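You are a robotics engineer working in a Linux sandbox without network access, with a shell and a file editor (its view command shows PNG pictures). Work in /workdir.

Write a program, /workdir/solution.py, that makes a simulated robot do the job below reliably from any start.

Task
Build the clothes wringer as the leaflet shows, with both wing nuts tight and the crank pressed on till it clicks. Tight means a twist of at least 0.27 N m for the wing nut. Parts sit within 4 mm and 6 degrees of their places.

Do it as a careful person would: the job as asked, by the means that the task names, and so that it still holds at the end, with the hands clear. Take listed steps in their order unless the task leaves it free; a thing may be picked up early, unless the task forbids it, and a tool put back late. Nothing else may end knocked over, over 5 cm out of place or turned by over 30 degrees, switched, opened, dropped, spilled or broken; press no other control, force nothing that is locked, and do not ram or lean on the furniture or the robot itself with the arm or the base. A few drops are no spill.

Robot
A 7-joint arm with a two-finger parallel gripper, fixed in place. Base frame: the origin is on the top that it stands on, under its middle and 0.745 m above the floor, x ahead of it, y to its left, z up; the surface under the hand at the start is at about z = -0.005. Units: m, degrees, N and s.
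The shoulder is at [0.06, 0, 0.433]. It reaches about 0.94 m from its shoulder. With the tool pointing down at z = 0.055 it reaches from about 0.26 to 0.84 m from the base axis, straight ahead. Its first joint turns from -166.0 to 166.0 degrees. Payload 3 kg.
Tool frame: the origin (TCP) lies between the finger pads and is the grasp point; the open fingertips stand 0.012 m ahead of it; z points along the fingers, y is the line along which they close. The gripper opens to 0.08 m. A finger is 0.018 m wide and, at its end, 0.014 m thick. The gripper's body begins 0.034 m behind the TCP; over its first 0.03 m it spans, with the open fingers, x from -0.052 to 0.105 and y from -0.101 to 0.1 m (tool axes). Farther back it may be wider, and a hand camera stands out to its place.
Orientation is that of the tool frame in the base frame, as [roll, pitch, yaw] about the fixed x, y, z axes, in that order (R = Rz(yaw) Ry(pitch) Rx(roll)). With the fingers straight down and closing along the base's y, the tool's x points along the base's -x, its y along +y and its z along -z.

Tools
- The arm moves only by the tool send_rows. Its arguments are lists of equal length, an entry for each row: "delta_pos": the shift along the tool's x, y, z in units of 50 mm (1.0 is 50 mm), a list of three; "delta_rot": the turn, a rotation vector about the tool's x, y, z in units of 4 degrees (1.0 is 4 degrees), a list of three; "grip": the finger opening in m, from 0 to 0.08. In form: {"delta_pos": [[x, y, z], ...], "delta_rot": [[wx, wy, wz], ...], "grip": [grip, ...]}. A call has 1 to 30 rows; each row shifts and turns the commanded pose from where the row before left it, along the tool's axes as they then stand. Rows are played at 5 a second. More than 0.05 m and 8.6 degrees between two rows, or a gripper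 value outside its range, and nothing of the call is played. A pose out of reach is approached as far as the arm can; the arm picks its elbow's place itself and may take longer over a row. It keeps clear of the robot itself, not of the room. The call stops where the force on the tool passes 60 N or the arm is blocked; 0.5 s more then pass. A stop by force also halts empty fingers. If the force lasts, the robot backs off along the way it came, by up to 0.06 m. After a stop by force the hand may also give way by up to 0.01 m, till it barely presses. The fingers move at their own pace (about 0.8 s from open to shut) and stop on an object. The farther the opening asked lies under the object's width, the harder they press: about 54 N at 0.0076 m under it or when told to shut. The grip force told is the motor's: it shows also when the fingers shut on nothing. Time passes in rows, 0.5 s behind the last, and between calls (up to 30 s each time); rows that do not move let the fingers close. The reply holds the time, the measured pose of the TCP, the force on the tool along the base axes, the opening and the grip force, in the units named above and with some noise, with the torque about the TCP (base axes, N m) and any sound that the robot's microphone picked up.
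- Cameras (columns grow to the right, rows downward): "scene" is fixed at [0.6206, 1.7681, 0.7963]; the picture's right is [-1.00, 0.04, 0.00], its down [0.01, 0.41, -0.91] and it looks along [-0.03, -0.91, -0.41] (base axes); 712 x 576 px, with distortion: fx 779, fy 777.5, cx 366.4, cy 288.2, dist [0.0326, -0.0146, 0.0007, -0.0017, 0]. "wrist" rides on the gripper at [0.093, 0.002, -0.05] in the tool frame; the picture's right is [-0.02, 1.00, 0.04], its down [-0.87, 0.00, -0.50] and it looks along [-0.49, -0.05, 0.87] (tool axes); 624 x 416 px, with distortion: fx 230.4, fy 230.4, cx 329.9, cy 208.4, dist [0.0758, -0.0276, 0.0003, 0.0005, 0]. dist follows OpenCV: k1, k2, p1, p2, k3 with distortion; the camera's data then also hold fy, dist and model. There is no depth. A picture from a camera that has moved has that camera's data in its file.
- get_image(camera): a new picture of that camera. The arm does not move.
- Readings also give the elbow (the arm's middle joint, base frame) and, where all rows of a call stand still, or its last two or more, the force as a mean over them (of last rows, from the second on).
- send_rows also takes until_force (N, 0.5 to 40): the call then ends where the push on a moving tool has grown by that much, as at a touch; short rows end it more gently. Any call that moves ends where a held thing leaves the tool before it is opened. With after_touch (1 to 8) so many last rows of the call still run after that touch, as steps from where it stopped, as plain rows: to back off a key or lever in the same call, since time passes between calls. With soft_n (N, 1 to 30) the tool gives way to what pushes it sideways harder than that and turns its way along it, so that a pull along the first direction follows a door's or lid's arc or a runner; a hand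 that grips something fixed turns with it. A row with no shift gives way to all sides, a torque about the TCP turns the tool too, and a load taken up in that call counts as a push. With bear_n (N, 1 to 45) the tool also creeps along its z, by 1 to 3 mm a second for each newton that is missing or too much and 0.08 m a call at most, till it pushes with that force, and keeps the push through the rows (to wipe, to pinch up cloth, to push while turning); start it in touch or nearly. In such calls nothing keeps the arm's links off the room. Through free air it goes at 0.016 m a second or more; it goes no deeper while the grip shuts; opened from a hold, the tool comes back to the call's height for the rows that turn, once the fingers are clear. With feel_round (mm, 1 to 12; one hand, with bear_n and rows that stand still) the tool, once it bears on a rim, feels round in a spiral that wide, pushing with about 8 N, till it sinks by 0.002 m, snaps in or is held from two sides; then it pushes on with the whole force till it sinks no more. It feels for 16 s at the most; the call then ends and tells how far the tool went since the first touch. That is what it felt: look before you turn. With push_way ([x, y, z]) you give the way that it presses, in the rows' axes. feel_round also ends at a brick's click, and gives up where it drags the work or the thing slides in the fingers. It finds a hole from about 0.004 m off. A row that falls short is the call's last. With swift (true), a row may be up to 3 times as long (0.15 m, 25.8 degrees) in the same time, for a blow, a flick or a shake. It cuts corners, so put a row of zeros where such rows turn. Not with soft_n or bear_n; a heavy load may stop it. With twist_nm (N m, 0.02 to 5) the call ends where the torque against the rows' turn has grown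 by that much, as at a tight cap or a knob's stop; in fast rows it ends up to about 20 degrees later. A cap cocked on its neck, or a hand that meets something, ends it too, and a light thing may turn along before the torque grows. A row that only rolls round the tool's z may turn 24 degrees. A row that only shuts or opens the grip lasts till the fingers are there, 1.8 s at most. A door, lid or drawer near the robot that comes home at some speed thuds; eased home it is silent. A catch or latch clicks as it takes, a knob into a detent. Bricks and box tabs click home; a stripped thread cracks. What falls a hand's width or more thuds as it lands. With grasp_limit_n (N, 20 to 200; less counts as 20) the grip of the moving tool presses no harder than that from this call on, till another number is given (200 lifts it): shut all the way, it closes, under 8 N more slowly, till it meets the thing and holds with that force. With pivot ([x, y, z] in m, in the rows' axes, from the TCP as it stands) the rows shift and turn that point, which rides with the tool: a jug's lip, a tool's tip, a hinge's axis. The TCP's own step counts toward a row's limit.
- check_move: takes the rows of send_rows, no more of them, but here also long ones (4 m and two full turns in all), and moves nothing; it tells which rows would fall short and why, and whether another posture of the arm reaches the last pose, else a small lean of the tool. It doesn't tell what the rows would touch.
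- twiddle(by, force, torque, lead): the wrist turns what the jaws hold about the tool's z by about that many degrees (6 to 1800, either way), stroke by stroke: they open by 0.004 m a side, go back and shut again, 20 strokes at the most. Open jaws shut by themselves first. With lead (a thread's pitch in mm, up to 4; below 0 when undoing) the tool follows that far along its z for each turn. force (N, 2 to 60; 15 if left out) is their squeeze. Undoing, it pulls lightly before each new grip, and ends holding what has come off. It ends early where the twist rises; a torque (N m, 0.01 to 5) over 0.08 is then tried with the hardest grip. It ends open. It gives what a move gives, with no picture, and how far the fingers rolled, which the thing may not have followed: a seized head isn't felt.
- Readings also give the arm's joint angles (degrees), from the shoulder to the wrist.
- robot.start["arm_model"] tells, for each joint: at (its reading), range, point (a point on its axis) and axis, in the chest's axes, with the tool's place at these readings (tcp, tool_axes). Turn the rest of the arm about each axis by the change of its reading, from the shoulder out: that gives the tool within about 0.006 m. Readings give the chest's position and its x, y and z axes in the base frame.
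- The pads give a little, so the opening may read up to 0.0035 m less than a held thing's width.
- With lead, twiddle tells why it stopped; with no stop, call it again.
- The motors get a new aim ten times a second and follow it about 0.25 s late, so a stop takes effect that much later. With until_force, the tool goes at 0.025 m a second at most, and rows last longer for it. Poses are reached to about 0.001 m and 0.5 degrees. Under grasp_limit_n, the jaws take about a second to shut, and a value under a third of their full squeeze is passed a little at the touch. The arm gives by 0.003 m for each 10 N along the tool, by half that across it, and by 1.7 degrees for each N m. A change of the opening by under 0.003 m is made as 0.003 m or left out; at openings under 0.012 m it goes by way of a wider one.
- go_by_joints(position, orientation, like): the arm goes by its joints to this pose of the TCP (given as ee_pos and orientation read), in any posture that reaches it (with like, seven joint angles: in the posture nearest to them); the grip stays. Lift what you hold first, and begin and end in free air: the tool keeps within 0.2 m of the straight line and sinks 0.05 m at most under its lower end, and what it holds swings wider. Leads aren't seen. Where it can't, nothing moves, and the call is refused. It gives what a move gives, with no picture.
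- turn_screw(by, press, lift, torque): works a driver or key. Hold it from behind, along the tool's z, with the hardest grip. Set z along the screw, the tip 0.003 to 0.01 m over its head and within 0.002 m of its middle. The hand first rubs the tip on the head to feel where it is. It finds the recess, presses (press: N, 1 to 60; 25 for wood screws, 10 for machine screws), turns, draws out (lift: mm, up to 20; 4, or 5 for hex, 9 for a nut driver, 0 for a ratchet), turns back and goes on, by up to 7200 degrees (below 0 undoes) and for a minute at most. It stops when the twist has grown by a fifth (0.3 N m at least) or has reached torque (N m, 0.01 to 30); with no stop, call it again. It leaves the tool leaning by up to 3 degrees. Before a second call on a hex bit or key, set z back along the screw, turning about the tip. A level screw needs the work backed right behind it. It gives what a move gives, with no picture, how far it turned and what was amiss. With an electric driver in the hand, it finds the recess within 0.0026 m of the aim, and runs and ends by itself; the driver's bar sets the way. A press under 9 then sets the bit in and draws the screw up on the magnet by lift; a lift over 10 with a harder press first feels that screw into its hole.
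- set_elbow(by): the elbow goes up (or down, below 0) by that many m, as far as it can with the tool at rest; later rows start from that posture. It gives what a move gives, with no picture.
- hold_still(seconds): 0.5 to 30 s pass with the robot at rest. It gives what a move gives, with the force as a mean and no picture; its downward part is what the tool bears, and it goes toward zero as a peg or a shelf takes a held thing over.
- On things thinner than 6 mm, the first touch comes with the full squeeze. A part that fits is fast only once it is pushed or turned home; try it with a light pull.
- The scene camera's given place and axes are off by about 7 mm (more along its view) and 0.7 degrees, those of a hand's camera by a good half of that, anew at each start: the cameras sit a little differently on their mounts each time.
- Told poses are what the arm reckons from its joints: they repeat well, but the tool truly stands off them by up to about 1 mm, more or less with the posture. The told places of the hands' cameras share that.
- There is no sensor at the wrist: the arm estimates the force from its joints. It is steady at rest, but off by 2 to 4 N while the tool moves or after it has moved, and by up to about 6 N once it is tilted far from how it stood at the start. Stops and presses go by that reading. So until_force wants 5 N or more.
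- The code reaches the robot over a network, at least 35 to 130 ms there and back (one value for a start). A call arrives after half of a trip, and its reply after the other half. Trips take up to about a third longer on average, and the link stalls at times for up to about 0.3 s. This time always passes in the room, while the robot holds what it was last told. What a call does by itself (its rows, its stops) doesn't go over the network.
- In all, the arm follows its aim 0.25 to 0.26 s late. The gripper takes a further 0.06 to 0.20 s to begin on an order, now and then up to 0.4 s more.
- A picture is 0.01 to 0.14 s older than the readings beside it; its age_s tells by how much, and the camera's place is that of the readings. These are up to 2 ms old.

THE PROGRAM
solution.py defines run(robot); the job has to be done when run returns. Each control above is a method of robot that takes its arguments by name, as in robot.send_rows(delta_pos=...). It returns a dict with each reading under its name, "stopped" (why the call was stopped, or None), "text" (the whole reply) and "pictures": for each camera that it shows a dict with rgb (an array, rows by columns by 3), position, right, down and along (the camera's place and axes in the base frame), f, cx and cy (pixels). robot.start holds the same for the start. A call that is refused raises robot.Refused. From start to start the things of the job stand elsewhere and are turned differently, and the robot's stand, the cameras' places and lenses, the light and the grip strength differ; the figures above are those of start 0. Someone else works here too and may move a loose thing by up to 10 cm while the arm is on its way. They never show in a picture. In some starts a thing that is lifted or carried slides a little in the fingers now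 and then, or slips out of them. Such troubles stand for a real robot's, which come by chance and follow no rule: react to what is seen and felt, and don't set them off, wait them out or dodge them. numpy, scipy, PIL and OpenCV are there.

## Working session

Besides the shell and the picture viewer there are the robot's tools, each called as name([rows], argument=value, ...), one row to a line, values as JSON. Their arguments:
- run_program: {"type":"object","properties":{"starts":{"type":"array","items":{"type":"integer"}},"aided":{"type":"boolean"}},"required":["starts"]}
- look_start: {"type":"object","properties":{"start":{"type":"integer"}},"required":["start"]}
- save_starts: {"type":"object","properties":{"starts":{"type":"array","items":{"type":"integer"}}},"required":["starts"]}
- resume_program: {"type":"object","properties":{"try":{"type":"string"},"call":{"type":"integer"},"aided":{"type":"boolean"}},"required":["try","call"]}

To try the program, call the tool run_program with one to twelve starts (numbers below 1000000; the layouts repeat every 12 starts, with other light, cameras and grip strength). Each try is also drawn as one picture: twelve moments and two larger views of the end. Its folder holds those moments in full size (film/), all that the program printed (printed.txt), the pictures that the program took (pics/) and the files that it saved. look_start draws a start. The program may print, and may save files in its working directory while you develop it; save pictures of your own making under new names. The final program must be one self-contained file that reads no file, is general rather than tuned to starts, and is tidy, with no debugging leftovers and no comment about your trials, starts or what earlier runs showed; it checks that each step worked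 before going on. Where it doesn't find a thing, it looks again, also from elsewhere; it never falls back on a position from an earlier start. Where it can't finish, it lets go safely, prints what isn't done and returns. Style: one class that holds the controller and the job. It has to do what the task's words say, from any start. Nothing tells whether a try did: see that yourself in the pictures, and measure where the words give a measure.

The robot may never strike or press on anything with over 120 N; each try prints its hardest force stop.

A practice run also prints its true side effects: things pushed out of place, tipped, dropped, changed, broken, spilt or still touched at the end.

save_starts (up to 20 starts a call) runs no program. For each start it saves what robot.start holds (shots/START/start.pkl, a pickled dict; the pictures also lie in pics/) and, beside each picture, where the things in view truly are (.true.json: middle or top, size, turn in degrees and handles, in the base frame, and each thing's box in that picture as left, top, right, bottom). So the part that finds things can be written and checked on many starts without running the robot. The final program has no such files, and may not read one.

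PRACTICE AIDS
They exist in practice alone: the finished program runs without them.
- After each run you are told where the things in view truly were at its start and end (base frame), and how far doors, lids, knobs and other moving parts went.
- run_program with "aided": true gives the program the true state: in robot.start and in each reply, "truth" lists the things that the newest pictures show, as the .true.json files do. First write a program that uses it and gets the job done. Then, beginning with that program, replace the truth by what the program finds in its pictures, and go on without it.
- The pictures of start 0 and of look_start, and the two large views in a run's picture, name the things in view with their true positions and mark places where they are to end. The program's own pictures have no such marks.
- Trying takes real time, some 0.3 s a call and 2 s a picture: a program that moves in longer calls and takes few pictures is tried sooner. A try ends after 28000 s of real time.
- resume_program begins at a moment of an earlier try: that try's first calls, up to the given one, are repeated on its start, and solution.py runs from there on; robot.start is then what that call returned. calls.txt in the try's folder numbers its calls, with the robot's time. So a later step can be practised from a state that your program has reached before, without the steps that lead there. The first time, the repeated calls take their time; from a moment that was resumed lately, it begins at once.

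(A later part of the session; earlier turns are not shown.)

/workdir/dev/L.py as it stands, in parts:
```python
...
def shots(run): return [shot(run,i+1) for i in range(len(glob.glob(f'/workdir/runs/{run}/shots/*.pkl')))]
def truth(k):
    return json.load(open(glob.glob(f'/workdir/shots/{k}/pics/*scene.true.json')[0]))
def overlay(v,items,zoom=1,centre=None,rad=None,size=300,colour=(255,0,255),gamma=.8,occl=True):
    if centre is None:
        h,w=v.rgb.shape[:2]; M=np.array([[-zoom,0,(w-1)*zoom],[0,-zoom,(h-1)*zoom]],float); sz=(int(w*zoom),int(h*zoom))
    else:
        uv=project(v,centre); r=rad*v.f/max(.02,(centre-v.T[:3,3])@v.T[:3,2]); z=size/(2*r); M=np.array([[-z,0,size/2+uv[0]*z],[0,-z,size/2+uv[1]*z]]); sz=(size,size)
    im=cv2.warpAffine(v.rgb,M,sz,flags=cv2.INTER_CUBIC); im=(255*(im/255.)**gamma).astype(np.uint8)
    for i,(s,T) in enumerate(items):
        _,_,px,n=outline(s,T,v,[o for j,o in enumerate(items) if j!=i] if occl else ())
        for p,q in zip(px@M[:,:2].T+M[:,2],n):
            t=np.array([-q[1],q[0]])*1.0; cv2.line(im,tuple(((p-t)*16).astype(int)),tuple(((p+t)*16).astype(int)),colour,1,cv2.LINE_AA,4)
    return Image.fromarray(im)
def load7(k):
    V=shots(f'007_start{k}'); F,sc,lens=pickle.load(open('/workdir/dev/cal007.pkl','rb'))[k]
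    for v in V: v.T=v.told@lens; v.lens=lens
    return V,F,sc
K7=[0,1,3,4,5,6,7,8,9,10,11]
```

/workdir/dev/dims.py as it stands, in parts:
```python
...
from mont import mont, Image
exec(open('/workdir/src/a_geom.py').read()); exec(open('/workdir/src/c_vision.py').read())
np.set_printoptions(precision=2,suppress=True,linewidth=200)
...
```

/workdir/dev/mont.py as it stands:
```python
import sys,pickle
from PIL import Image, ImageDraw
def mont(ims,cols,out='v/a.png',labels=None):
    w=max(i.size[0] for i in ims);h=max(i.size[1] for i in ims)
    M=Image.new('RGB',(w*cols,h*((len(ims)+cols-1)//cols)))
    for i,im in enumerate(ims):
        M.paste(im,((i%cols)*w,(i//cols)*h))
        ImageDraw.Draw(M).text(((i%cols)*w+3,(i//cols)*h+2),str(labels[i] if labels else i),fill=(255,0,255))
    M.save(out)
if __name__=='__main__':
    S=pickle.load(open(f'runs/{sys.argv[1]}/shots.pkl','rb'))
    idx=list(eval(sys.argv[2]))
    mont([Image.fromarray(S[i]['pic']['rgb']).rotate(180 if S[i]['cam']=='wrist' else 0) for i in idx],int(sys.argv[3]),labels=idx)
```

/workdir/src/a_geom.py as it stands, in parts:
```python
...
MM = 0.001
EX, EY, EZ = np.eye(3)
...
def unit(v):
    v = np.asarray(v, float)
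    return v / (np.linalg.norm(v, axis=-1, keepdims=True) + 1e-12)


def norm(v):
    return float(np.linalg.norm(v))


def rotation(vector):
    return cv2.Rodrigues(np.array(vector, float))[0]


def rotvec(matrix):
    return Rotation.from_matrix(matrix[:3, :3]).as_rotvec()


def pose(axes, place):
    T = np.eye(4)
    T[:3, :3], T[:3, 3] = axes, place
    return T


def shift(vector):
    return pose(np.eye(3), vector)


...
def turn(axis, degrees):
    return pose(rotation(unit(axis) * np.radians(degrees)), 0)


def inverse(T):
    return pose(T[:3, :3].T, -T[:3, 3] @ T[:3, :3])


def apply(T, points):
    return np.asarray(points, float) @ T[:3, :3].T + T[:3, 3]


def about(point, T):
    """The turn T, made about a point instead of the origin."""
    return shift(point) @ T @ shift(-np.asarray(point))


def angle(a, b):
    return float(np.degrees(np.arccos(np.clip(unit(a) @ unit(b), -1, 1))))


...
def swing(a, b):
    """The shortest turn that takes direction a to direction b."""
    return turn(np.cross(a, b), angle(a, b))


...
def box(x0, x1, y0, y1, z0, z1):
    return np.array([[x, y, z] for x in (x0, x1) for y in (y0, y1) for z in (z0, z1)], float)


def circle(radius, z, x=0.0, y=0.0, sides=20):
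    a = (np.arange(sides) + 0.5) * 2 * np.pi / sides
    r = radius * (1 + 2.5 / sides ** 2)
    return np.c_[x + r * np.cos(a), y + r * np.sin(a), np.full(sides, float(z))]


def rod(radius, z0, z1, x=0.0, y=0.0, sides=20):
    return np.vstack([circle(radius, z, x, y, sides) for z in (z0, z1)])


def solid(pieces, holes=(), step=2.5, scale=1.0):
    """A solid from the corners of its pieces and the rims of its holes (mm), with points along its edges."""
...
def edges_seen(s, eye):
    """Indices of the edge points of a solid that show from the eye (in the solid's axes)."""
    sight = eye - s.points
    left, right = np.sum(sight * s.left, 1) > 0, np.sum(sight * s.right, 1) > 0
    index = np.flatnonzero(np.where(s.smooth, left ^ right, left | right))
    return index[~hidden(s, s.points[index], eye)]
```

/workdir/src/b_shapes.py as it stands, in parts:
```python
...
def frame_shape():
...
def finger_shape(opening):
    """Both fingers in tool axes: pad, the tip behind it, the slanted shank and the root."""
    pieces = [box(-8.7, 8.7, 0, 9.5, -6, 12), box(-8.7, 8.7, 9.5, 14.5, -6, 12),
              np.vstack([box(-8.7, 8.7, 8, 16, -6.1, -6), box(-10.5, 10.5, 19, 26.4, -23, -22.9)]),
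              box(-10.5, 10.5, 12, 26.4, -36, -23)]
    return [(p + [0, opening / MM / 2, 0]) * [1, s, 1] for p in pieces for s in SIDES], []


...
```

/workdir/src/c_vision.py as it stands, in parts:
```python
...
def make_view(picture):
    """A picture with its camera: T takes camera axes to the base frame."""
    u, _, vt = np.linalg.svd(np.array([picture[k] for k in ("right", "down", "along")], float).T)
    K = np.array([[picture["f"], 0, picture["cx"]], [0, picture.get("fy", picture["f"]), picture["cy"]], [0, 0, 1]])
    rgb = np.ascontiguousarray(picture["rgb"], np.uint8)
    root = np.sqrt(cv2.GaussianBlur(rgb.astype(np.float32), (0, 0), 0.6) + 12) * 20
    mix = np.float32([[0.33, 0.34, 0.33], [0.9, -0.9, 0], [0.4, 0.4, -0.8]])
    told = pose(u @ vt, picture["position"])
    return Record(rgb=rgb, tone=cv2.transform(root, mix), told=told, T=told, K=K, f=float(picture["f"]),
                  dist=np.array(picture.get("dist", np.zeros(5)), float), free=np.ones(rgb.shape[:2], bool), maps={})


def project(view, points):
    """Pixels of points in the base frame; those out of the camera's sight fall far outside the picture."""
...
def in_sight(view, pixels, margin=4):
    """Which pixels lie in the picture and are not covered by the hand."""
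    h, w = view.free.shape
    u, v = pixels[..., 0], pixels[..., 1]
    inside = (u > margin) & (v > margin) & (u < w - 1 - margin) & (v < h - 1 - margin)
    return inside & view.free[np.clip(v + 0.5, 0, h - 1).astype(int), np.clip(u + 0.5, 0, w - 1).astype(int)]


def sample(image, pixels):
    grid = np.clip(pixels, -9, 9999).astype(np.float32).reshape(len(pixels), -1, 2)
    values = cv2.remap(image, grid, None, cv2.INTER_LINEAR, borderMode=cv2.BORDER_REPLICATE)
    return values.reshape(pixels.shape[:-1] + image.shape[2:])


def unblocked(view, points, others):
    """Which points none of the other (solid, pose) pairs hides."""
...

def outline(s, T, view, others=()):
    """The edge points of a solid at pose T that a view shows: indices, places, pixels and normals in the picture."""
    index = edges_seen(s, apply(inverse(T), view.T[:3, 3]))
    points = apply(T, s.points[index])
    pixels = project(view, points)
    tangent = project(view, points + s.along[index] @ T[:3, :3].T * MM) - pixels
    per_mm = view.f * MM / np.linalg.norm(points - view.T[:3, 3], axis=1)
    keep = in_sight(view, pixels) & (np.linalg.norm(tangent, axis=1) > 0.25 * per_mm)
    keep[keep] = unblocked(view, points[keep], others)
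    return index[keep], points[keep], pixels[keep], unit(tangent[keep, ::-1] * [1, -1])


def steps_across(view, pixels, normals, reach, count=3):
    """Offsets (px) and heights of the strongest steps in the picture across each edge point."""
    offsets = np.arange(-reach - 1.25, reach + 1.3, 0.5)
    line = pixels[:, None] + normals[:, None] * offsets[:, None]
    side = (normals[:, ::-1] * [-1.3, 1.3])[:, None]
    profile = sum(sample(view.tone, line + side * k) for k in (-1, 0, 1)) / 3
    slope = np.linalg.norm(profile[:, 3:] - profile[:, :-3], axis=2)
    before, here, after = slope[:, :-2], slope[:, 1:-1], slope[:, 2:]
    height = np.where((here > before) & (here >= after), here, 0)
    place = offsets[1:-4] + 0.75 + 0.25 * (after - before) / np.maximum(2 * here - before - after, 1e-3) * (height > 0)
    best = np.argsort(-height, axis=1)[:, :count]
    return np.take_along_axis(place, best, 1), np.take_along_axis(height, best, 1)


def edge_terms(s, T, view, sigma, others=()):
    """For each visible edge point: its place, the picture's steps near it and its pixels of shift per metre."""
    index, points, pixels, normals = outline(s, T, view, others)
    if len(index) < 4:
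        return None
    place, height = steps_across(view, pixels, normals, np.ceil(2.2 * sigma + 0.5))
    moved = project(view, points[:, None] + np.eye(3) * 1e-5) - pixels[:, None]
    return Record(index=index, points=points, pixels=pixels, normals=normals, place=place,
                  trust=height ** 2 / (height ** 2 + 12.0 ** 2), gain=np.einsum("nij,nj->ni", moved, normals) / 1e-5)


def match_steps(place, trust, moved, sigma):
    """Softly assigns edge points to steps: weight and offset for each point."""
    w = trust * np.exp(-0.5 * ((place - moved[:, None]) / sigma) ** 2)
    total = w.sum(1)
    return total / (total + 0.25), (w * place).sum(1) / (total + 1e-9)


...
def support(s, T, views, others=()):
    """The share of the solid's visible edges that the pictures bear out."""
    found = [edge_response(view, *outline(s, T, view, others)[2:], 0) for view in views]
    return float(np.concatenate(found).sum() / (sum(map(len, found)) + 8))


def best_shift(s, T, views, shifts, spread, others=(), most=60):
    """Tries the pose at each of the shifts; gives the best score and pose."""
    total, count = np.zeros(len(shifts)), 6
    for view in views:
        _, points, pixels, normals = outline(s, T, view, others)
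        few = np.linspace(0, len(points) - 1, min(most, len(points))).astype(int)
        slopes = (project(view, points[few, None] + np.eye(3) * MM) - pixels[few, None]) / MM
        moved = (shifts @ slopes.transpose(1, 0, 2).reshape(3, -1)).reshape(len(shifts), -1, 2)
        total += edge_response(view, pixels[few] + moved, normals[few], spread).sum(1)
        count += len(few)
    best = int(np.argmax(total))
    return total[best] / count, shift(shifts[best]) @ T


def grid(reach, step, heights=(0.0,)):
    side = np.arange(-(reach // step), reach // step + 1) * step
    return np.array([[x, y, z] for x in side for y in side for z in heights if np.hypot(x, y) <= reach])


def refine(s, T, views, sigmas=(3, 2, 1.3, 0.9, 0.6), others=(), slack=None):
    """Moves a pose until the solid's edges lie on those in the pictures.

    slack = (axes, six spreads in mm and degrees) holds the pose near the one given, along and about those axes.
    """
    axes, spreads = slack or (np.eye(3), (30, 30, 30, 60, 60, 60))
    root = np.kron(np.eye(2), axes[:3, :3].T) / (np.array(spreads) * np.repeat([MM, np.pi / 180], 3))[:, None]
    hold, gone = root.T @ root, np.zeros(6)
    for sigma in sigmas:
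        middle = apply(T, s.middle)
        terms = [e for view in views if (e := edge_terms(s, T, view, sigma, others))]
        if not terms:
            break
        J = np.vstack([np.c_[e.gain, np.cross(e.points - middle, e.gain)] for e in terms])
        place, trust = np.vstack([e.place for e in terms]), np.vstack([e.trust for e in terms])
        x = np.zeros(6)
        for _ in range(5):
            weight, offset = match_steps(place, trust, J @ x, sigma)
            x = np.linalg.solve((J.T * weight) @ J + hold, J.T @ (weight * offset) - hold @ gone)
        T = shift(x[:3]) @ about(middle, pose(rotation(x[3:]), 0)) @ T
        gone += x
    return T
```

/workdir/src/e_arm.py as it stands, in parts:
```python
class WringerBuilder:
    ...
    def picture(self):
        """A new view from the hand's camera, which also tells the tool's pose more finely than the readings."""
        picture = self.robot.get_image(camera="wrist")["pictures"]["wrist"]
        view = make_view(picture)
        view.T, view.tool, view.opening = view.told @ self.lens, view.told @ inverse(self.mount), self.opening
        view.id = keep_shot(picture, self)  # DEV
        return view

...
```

```bash
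cd /workdir && python - <<'EOF'
import re
p='src/c_vision.py'; s=open(p).read()
s=s.replace('''    K = np.array([[picture["f"], 0, picture["cx"]], [0, picture.get("fy", picture["f"]), picture["cy"]], [0, 0, 1]])
''','''    K = np.diag([picture["f"], picture.get("fy", picture["f"]), 1.0])
    K[:2, 2] = picture["cx"] - 0.5, picture["cy"] - 0.5
''')
a=s.index('def edge_terms'); b=s.index('def match_steps')
s=s[:a]+'''def edge_terms(view, points, pixels, normals, sigma, faint=12.0):
    """For each edge point: the picture's steps near it, how far to trust them, and its pixels of shift per metre."""
    place, height = steps_across(view, pixels, normals, np.ceil(2.2 * sigma + 0.5))
    moved = project(view, points[:, None] + np.eye(3) * 1e-5) - pixels[:, None]
    return Record(points=points, place=place, trust=height ** 2 / (height ** 2 + faint ** 2),
                  gain=np.einsum("nij,nj->ni", moved, normals) / 1e-5)


'''+s[b:]
s=s.replace('''[e for view in views if (e := edge_terms(s, T, view, sigma, others))]''','''[edge_terms(view, *seen, sigma) for view in views if len((seen := outline(s, T, view, others))[0])]''')
a=s.index('def outline'); b=s.index('def steps_across')
s=s[:a]+'''def edge_pixels(view, points, along, others=()):
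    """Those of the edge points that a view shows: their places, pixels and normals in the picture."""
    pixels = project(view, points)
    tangent = project(view, points + along * MM) - pixels
    per_mm = view.f * MM / np.linalg.norm(points - view.T[:3, 3], axis=1)
    keep = in_sight(view, pixels) & (np.linalg.norm(tangent, axis=1) > 0.25 * per_mm)
    keep[keep] = unblocked(view, points[keep], others)
    view.kept = keep  # DEV
    return points[keep], pixels[keep], unit(tangent[keep, ::-1] * [1, -1])


def outline(s, T, view, others=()):
    """The edge points of a solid at pose T that a view shows."""
    index = edges_seen(s, apply(inverse(T), view.T[:3, 3]))
    view.index = index  # DEV
    return edge_pixels(view, apply(T, s.points[index]), s.along[index] @ T[:3, :3].T, others)


'''+s[b:]
s=s.replace('*outline(s, T, view, others)[2:], 0)','*outline(s, T, view, others)[1:], 0)').replace('_, points, pixels, normals = outline','points, pixels, normals = outline')
open(p,'w').write(s)
p='dev/L.py'; s=open(p).read(); s=s.replace('_,_,px,n=outline','_,px,n=outline'); open(p,'w').write(s)
p='src/b_shapes.py'; s=open(p).read()
s+='''

def pad_marks(opening):
    """Points and directions along the sharp edges of the black finger pads, in tool axes."""
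    lines = np.array([[(-8.3, 1.5, -6.0), (-8.3, 7, -6.0)], [(-7, 8.35, -6.0), (7, 8.35, -6.0)],
                      [(8.3, 9.66, -4), (8.3, 9.66, 6)], [(6.7, 2, 10.67), (6.7, 8.5, 10.67)],
                      [(-8.3, 0.07, -5), (-8.3, 0.07, 1)]]) * MM + EY * opening / 2
    lines = np.vstack([lines, lines * [1, -1, 1]])
    return np.vstack([np.linspace(a, b, 8) for a, b in lines]), np.repeat(unit(lines[:, 1] - lines[:, 0]), 8, 0)
'''
open(p,'w').write(s)
EOF
cat >> src/c_vision.py <<'EOF'


def silhouette(view, s, T, grow=0):
    """The pixels that a solid at pose T covers."""
    mask = np.zeros(view.free.shape, np.uint8)
    for piece in s.pieces:
        corners = apply(T, piece)
        if np.all((corners - view.T[:3, 3]) @ view.T[:3, 2] > 5 * MM):
            rim = cv2.convexHull(np.round(project(view, corners) * 8).astype(np.int32))
            cv2.fillConvexPoly(mask, rim, 1, shift=3)
            if grow:
                cv2.polylines(mask, [rim], True, 1, 2 * grow, shift=3)
    return mask > 0
EOF
cat > src/d_find.py <<'EOF'


def calibrate(views, frame, scale, lens, sigmas):
    """Fits the frame's pose, the kit's size and the true seat of the hand's camera to the frame and the pads."""
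    spreads = np.r_[[20 * MM] * 3, np.radians([0.02, 0.02, 10]), [3 * MM] * 3, np.radians([0.25] * 3), 0.02]
    hold = np.diag(spreads ** -2.0)
    for sigma in sigmas:
        s, rows = solid(*frame_shape(), step=4, scale=scale), []
        for view in views:
            view.T = view.told @ lens
            whole = Record(**{**vars(view), "free": np.ones_like(view.free)})
            marks, along = pad_marks(view.opening)
            pads = edge_pixels(whole, apply(view.tool, marks), along @ view.tool[:3, :3].T)
            for seen, faint, fixed in ((outline(s, frame, view), 12, 1), (pads, 30, 0)):
                if len(seen[0]):
                    e = edge_terms(view, *seen, sigma, faint)
                    arm, sight, axes = e.points - frame[:3, 3], e.points - view.T[:3, 3], view.T[:3, :3]
                    rows.append((np.c_[e.gain * fixed, np.cross(arm, e.gain) * fixed, -e.gain @ axes,
                                       -np.cross(sight, e.gain) @ axes, np.sum(arm * e.gain, 1) * fixed],
                                 e.place, e.trust))
        J, place, trust = (np.vstack(column) for column in zip(*rows))
        gone = np.r_[0, 0, 0, rotvec(swing(EZ, frame[:3, 2])), lens[:3, 3], rotvec(lens), 0]
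        x = np.zeros(13)
        for _ in range(6):
            weight, offset = match_steps(place, trust, J @ x, sigma)
            weight = weight / sigma ** 2
            x = np.linalg.solve((J.T * weight) @ J + hold, J.T @ (weight * offset) - hold @ gone)
        frame = shift(x[:3]) @ about(frame[:3, 3], pose(rotation(x[3:6]), 0)) @ frame
        lens, scale = lens @ pose(rotation(x[9:12]), x[6:9]), scale * (1 + x[12])
    for view in views:
        view.T = view.told @ lens
    return frame, scale, lens
EOF
cat > dev/t_cal.py <<'EOF'
from L import *
out={}
for k in K7:
    run=f'007_start{k}'; V=shots(run); F=pickle.load(open(f'runs/{run}/info.pkl','rb'))['frame']
    fing=solid(*finger_shape(.08))
    for v in V: v.free=~silhouette(v,fing,v.tool,12); v.opening=.08
    t=time.process_time()
    s=solid(*frame_shape(),step=5)
    B=max((best_shift(s,F@turn(EZ,a),V[:1],grid(.05,.003,(-.008,0,.008)),3,most=150) for a in (-6,-4,-2,0,2,4,6)),key=lambda b:b[0])
    F1=refine(s,B[1],V[:1],(5,4,3,2,1.3),slack=(np.eye(3),(50,50,50,.1,.1,30)))
    F2,sc,lens=calibrate([V[i] for i in (0,1,4,5,7)],F1,1.0,np.eye(4),(12,9,7,5,4,3,2,1.5,1,.7,.6,.6))
    t=time.process_time()-t
    F3,sc3,lens3=calibrate([V[i] for i in (0,4,7)],F1,1.0,np.eye(4),(12,9,7,5,4,3,2,1.5,1,.7,.6,.6))
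    F4,sc4,lens4=calibrate(V,F2,sc,lens,(1,.7,.6,.6))
    s=solid(*frame_shape(),step=5,scale=sc)
    print(k,round(B[0],2),'sc',round(sc,4),round(sc3,4),round(sc4,4),'lens',lens[:3,3]/MM,np.degrees(rotvec(lens)),'dF',(F3-F2)[:3,3]/MM,(F4-F2)[:3,3]/MM,'dl',(lens3-lens)[:3,3]/MM,round(support(s,F4,V[:8]),2),'tilt',round(angle(F2[:3,2],EZ),2),'z',round(F2[2,3]/MM,1),truth(k)['things'][0]['foot_top_z'][0],round(t,1))
    out[k]=(F2,sc,lens)
pickle.dump(out,open('dev/cal007.pkl','wb'))
EOF
python dev/t_cal.py
python - <<'EOF'
p='/workdir/dev/L.py'; s=open(p).read()
s=s.replace("v.T=v.told@lens; v.lens=lens","v.T=v.told@lens; v.lens=lens; v.free=~silhouette(v,_FING,v.tool,3)").replace("def load7","_FING=solid(*finger_shape(.08))\ndef load7")
s+='''
def ortho(V,F,z,x0=-560,x1=560,y0=-300,y1=260,res=1.25,ticks=True):
    X,Y=np.meshgrid(np.arange(x0,x1,res),np.arange(y1,y0,-res)); P=apply(F,np.stack([X,Y,np.full_like(X,z)],-1)*MM); A=[]
    for v in V:
        px=project(v,P); a=sample(v.rgb,px).astype(np.float32); d=P-v.T[:3,3]; a[~in_sight(v,px)|(np.linalg.norm(d,axis=-1)>-2*d[...,2])]=np.nan; A.append(a)
    A=np.sort(np.array(A),0); n=(~np.isnan(A)).sum(0); im=np.nan_to_num(np.take_along_axis(A,(np.maximum(n-1,0)//2)[None],0)[0]).astype(np.uint8).copy()
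    if ticks:
      for x in range(-500,600,100):
        for y in range(-300,500,100): cv2.drawMarker(im,(int((x-x0)/res),int((y1-y)/res)),(255,0,0),0,6)
    return Image.fromarray(im)
'''
open(p,'w').write(s)
EOF
cat > /tmp/t.py <<'EOF'
import sys; sys.path.insert(0,'/workdir/dev')
from L import *
mont([ortho(*load7(k)[:2],0,res=1.8) for k in K7],3,labels=K7)
EOF
python /tmp/t.py
```

```text
0 0.68 sc 1.0018 1.0026 1.0018 lens [-3.49  3.04 -5.08] [ 0.06  0.31 -0.56] dF [-0.25 -0.12 -0.31] [-0.16  0.05  0.01] dl [ 0.26  0.01 -0.15] 0.59 tilt 0.03 z 5.3 0.004 1.3
1 0.61 sc 0.9696 0.9721 0.9688 lens [-1.08  4.14 -5.73] [ 0.24 -0.44  0.6 ] dF [-0.02 -0.25 -0.51] [0.01 0.01 0.09] dl [ 0.17  0.06 -0.11] 0.53 tilt 0.04 z 7.8 0.007 1.2
3 0.65 sc 1.0118 1.0116 1.01 lens [-0.28 -2.32 -6.01] [-0.09  0.02 -0.02] dF [0.06 0.09 0.28] [0.1  0.02 0.5 ] dl [-0.11 -0.01 -0.01] 0.55 tilt 0.03 z 0.5 0.0 1.3
4 0.62 sc 1.0442 1.0421 1.0419 lens [-1.57 -5.25  6.17] [ 0.13 -0.26  0.43] dF [0.41 0.24 0.56] [-0.02  0.15  0.72] dl [-0.55  0.02  0.17] 0.55 tilt 0.03 z 0.0 0.0 1.3
5 0.64 sc 0.9863 0.9863 0.9839 lens [0.02 1.61 3.93] [-0.57  0.04 -0.16] dF [-0.02  0.01  0.08] [0.04 0.   0.47] dl [ 0.03  0.05 -0.04] 0.53 tilt 0.04 z 5.8 0.006 1.2
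6 0.68 sc 1.0236 1.02 1.0256 lens [0.06 0.44 2.64] [ 0.23  0.4  -0.31] dF [0.08 0.26 0.88] [-0.17  0.45 -0.57] dl [-0.06 -0.08  0.21] 0.57 tilt 0.02 z 9.3 0.008 1.2
7 0.59 sc 0.9685 0.9682 0.9679 lens [-2.8  -1.48  3.59] [0.12 0.11 0.29] dF [ 0.01 -0.02  0.09] [ 0.09 -0.02  0.12] dl [-0.08 -0.01  0.01] 0.55 tilt 0.01 z 7.9 0.007 1.3
8 0.67 sc 0.9813 0.9827 0.9816 lens [ 2.91 -0.29 11.61] [-0.24 -0.13 -0.21] dF [-0.2  -0.25 -0.37] [-0.08  0.06 -0.16] dl [ 0.21  0.06 -0.12] 0.58 tilt 0.09 z 4.2 0.003 1.3
9 0.68 sc 1.0212 1.0227 1.0209 lens [ 0.27 -0.41  7.32] [ 0.25  0.43 -0.46] dF [ 0.09 -0.26 -0.49] [-0.09  0.05  0.02] dl [ 0.11  0.01 -0.08] 0.57 tilt 0.05 z 10.1 0.009 1.3
10 0.68 sc 0.9905 0.9908 0.9891 lens [-2.08  3.63 -1.86] [0.18 0.17 0.13] dF [ 0.05 -0.04 -0.08] [0.02 0.12 0.15] dl [-0.06  0.01 -0.03] 0.56 tilt 0.03 z 3.4 0.003 1.2
11 0.71 sc 0.9868 0.9881 0.9864 lens [ 0.42 -0.99 -6.87] [-0.03  0.13 -0.3 ] dF [-0.21 -0.12 -0.08] [-0.17 -0.01  0.  ] dl [ 0.2   0.03 -0.12] 0.56 tilt 0.04 z 7.6 0.007 1.2
```

View /workdir/v/a.png

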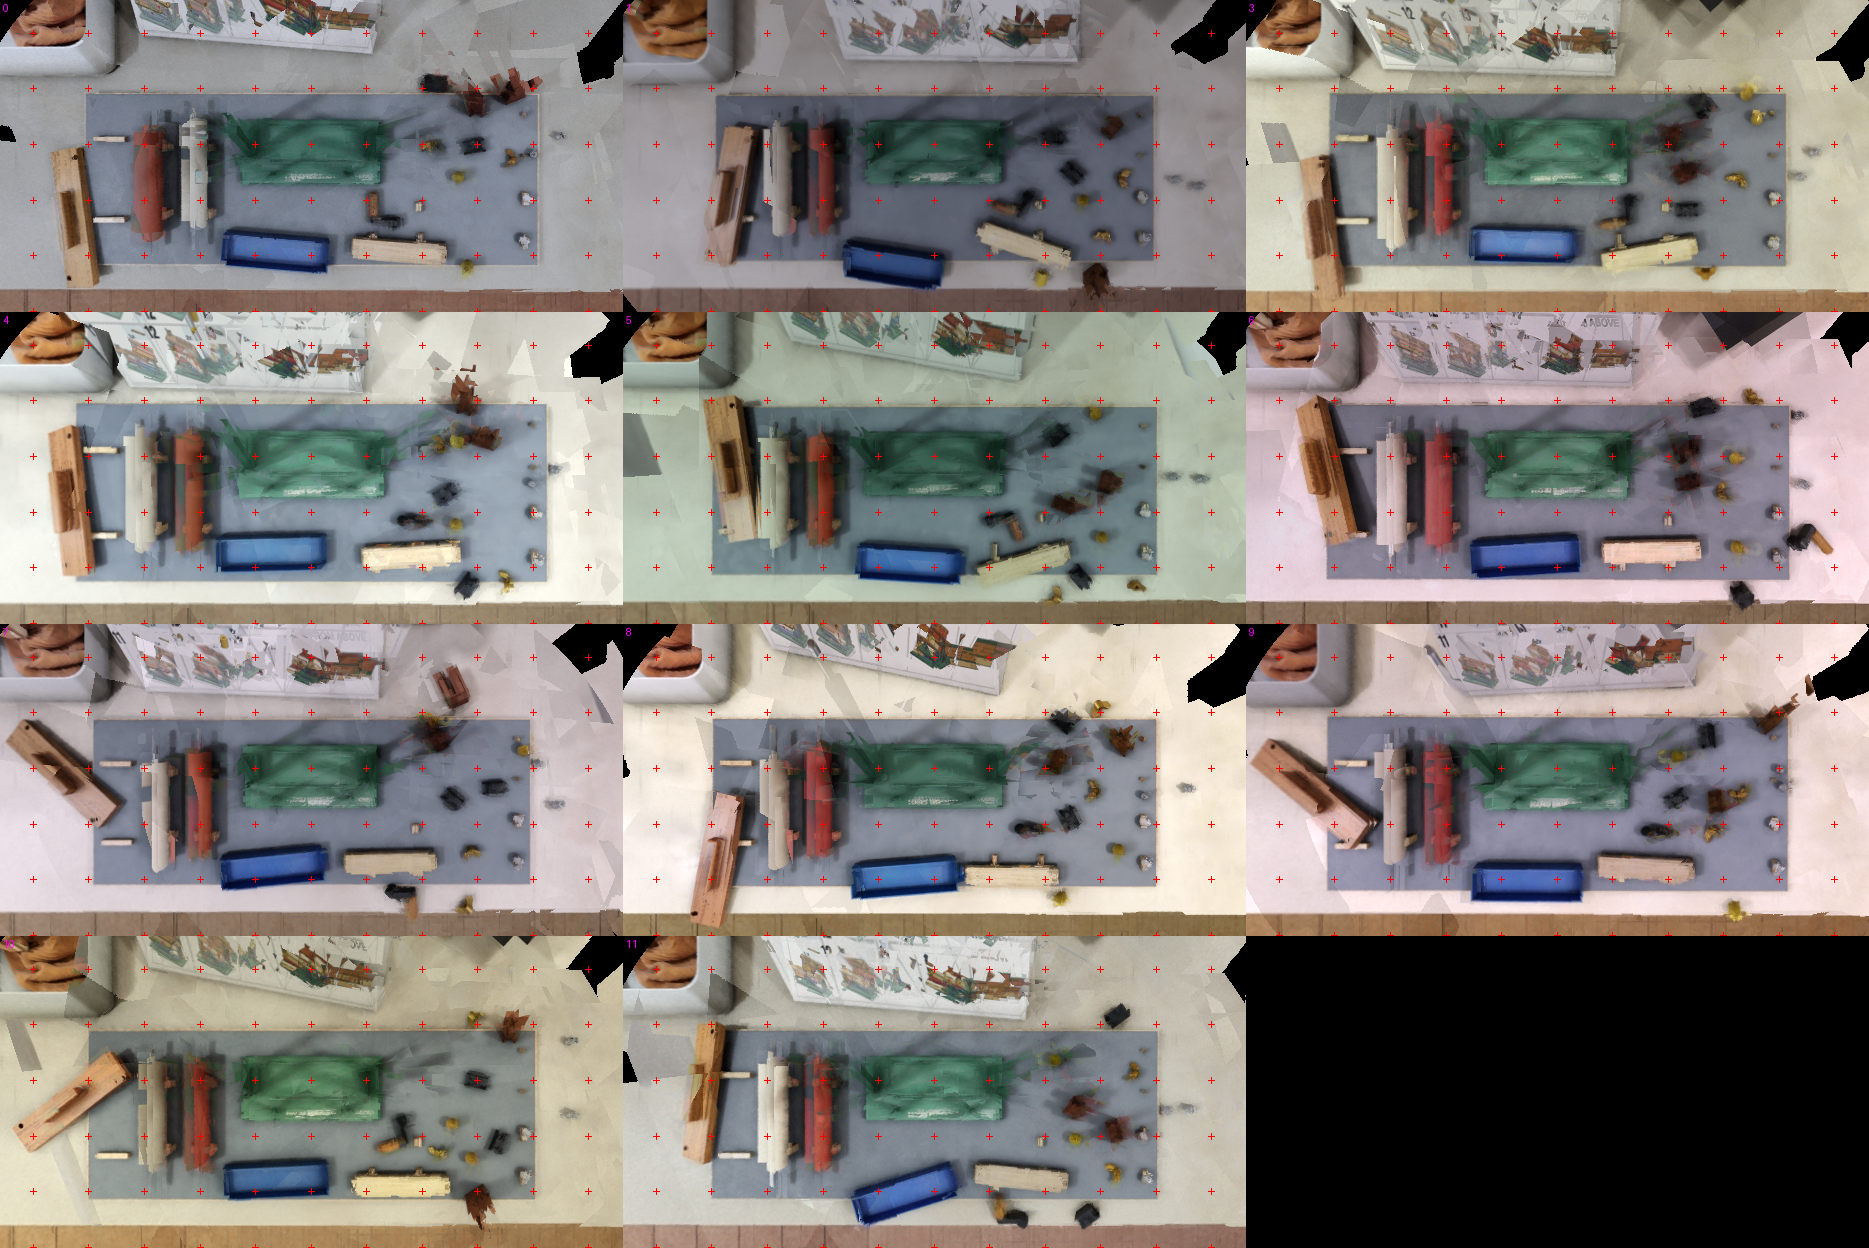

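```bash
cd /workdir && cat > /tmp/t.py <<'EOF'
import sys; sys.path.insert(0,'/workdir/dev')
from L import *
regs=[(7,-420,-150,-180,60,.4),(7,90,420,-230,100,.5)]
A=[[],[]]
for k in K7:
    V,F,sc=load7(k); S=F@np.diag([sc,sc,sc,1])
    for i,r in enumerate(regs): A[i].append(np.array(ortho(V,S,*r,ticks=False)))
ims=[]
for a,r in zip(A,regs):
    im=np.median(a,0).astype(np.uint8)
    for x in range(-420,421,20):
        for y in range(-240,101,20):
            p=(int((x-r[1])/r[5]),int((r[4]-y)/r[5])); cv2.circle(im,p,2 if x%100==0 and y%100==0 else 0,(255,0,0),-1)
    ims.append(Image.fromarray(im))
V,F,sc=load7(0); S=F@np.diag([sc,sc,sc,1])
c=[overlay(V[i],[],centre=apply(S,np.array(p)*MM),rad=r,size=330) for i,p,r in [(2,(-195,-110,8),.04),(6,(-195,-110,8),.04),(13,(380,-90,8),.025),(8,(380,10,8),.05)]]
mont(c,2); ims.append(Image.open('v/a.png').copy()); mont(ims,3)
EOF
python /tmp/t.py
```

```text
(no output)
```

View /workdir/v/a.png

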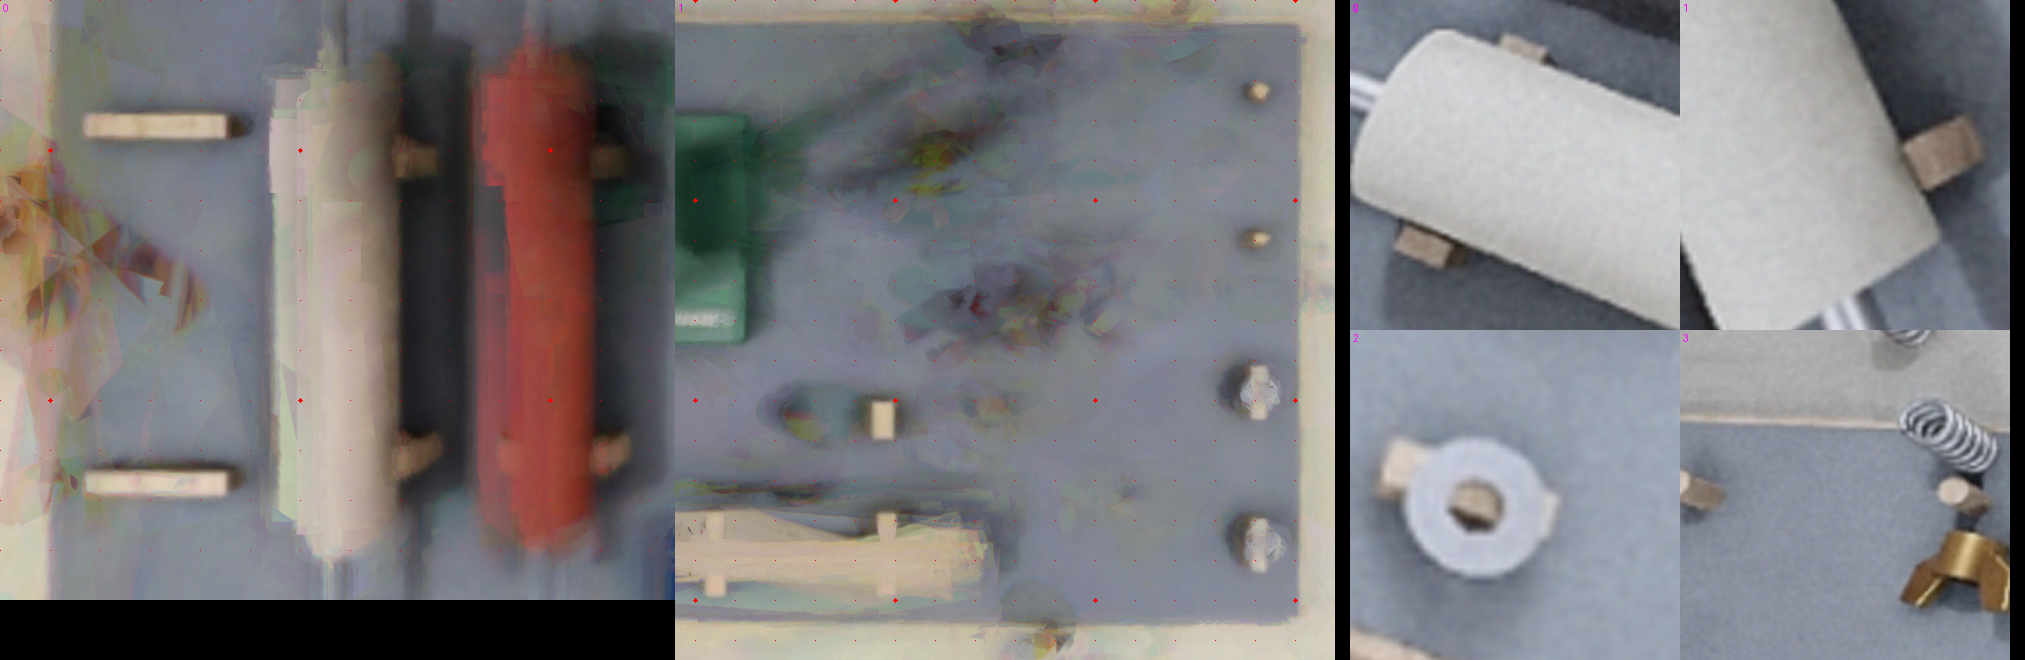

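```bash
cd /workdir && cat >> dev/L.py <<'EOF'
def fitdims(build,P,free,inst,sigmas=(3,2,1.5,1,.7,.6,.6),posew=.3,step=2):
    for sg in sigmas:
        pc,ho=build(Record(**P)); c0=np.vstack(pc+[h for h,_ in ho]); D=[]
        for k in free:
            a,b=build(Record(**{**P,k:P[k]+.01})); D.append((np.vstack(a+[h for h,_ in b])-c0)/.01*MM)
        n=len(free)+6*len(inst); Js=[];Pl=[];Tr=[]
        for i,o in enumerate(inst):
            s=o.s=solid(pc,ho,step=step,scale=o.scale); f,g,sh=s.src; o.mid=apply(o.T,s.middle)
            for v in o.views:
                seen=outline(s,o.T,v,getattr(o,'others',()))
                if not len(seen[0]): continue
                idx=v.index[v.kept]; e=edge_terms(v,*seen,sg); J=np.zeros((len(idx),n))
                for k,d in enumerate(D): J[:,k]=(((d[f]*(1-sh)+d[g]*sh)[idx]@o.T[:3,:3].T*o.scale)*e.gain).sum(1)
                b=len(free)+6*i; J[:,b:b+3]=e.gain*MM; J[:,b+3:b+6]=np.cross(e.points-o.mid,e.gain)*.01
                Js.append(J);Pl.append(e.place);Tr.append(e.trust)
        J=np.vstack(Js);Pl=np.vstack(Pl);Tr=np.vstack(Tr);x=np.zeros(n)
        reg=np.ones(n)*posew; reg[:len(free)]=max(1,20*(sg-1)**2)
        for it in range(6):
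            w,r=match_steps(Pl,Tr,J@x,sg); x=np.linalg.solve((J.T*w)@J+np.diag(reg),J.T@(w*r))
        for k,name in enumerate(free): P[name]=P[name]+float(x[k])
        for i,o in enumerate(inst):
            b=len(free)+6*i; o.T=shift(x[b:b+3]*MM)@about(o.mid,pose(rotation(x[b+3:b+6]*.01),0))@o.T
    print('w',w.mean().round(3),'rms',np.sqrt((w*(r-J@x)**2).sum()/w.sum()).round(3),{k:round(P[k],2) for k in free})
    for o in inst: o.s=solid(*build(Record(**P)),step=step,scale=o.scale)
    return P
EOF
cat > dev/d_mat.py <<'EOF'
from L import *
D={k:load7(k) for k in (0,3,5,7,9,10)}
I=lambda:[Record(T=F,views=V,scale=sc) for V,F,sc in D.values()]
P=dict(x0=-404,x1=408,y0=-215,y1=90,top=-.7,bot=-10)
fitdims(lambda p:([box(p.x0,p.x1,p.y0,p.y1,p.bot,p.top)],[]),P,list(P),I(),posew=1e9,step=8)
def bat(p):
    B=lambda x,y,a,b,h:box(x-a,x+a,y-b,y+b,-.7,h)
    return [B(p.bx,p.by0,p.ba,p.bb,p.h),B(p.bx,p.by1,p.ba,p.bb,p.h),B(p.sx0,p.sy,p.sa,p.sb,p.h),B(p.sx1,p.sy,p.sa,p.sb,p.h),B(p.rx,p.ry,p.ra,p.rb,p.rh),
            B(p.wx,p.wy0,p.wa,p.wb,p.h),B(p.wx,p.wy1,p.wa,p.wb,p.h),rod(p.pr,-.7,p.ph,p.px,p.py0),rod(p.pr,-.7,p.ph,p.px,p.py1)],[]
P=dict(bx=-357.4,by0=9.8,by1=-133.4,ba=28.6,bb=5,h=7.5,sx0=110,sx1=196,sy=-177,sa=4.6,sb=21,rx=193.7,ry=-110,ra=5.7,rb=9,rh=8,wx=381.5,wy0=-96,wy1=-172,wa=4,wb=13,px=381.5,py0=54.5,py1=-19.5,pr=3.7,ph=11)
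fitdims(bat,P,list(P),I(),posew=1e9)
ims=[]
for k in (0,3,7,9):
    V,F,sc=D[k]; t=[t for t in truth(k)['things'] if t['name']=='top bar'][0]; print(t)
    for i in (2,3): ims.append(overlay(V[i],[],centre=np.array(t['centre']),rad=.13,size=450))
mont(ims,4)
EOF
python dev/d_mat.py
```

```text
w 0.607 rms 0.399 {'x0': -405.75, 'x1': 406.04, 'y0': -215.35, 'y1': 91.44, 'top': -0.44, 'bot': -1.18}
w 0.445 rms 0.508 {'bx': -357.7, 'by0': 9.68, 'by1': -133.14, 'ba': 28.39, 'bb': 4.84, 'h': 7.32, 'sx0': 109.6, 'sx1': 195.48, 'sy': -176.56, 'sa': 4.69, 'sb': 20.63, 'rx': 193.59, 'ry': -109.83, 'ra': 5.49, 'rb': 9.36, 'rh': 7.47, 'wx': 381.42, 'wy0': -95.73, 'wy1': -171.74, 'wa': 3.7, 'wb': 13.25, 'px': 381.35, 'py0': 53.95, 'py1': -19.38, 'pr': 3.71, 'ph': 10.5}
{'name': 'top bar', 'centre': [0.868, -0.185, 0.017], 'size': [0.241, 0.055, 0.029], 'yaw': 44.0, 'tilt': 10, 'foot_top_z': [-0.005, 0.039], 'box': [203, 251, 289, 279]}
{'name': 'top bar', 'centre': [0.868, -0.046, 0.015], 'size': [0.243, 0.056, 0.029], 'yaw': -125.0, 'tilt': 15, 'foot_top_z': [-0.009, 0.039], 'box': [90, 255, 203, 295]}
{'name': 'top bar', 'centre': [0.279, -0.807, 0.018], 'size': [0.233, 0.054, 0.028], 'yaw': 40.0, 'tilt': 3, 'foot_top_z': [-0.002, 0.039], 'box': [207, 226, 259, 265]}
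{'name': 'top bar', 'centre': [0.877, 0.068, 0.024], 'size': [0.245, 0.056, 0.029], 'yaw': -69.0, 'tilt': 4, 'foot_top_z': [0.0, 0.048], 'box': [157, 186, 202, 257]}
```

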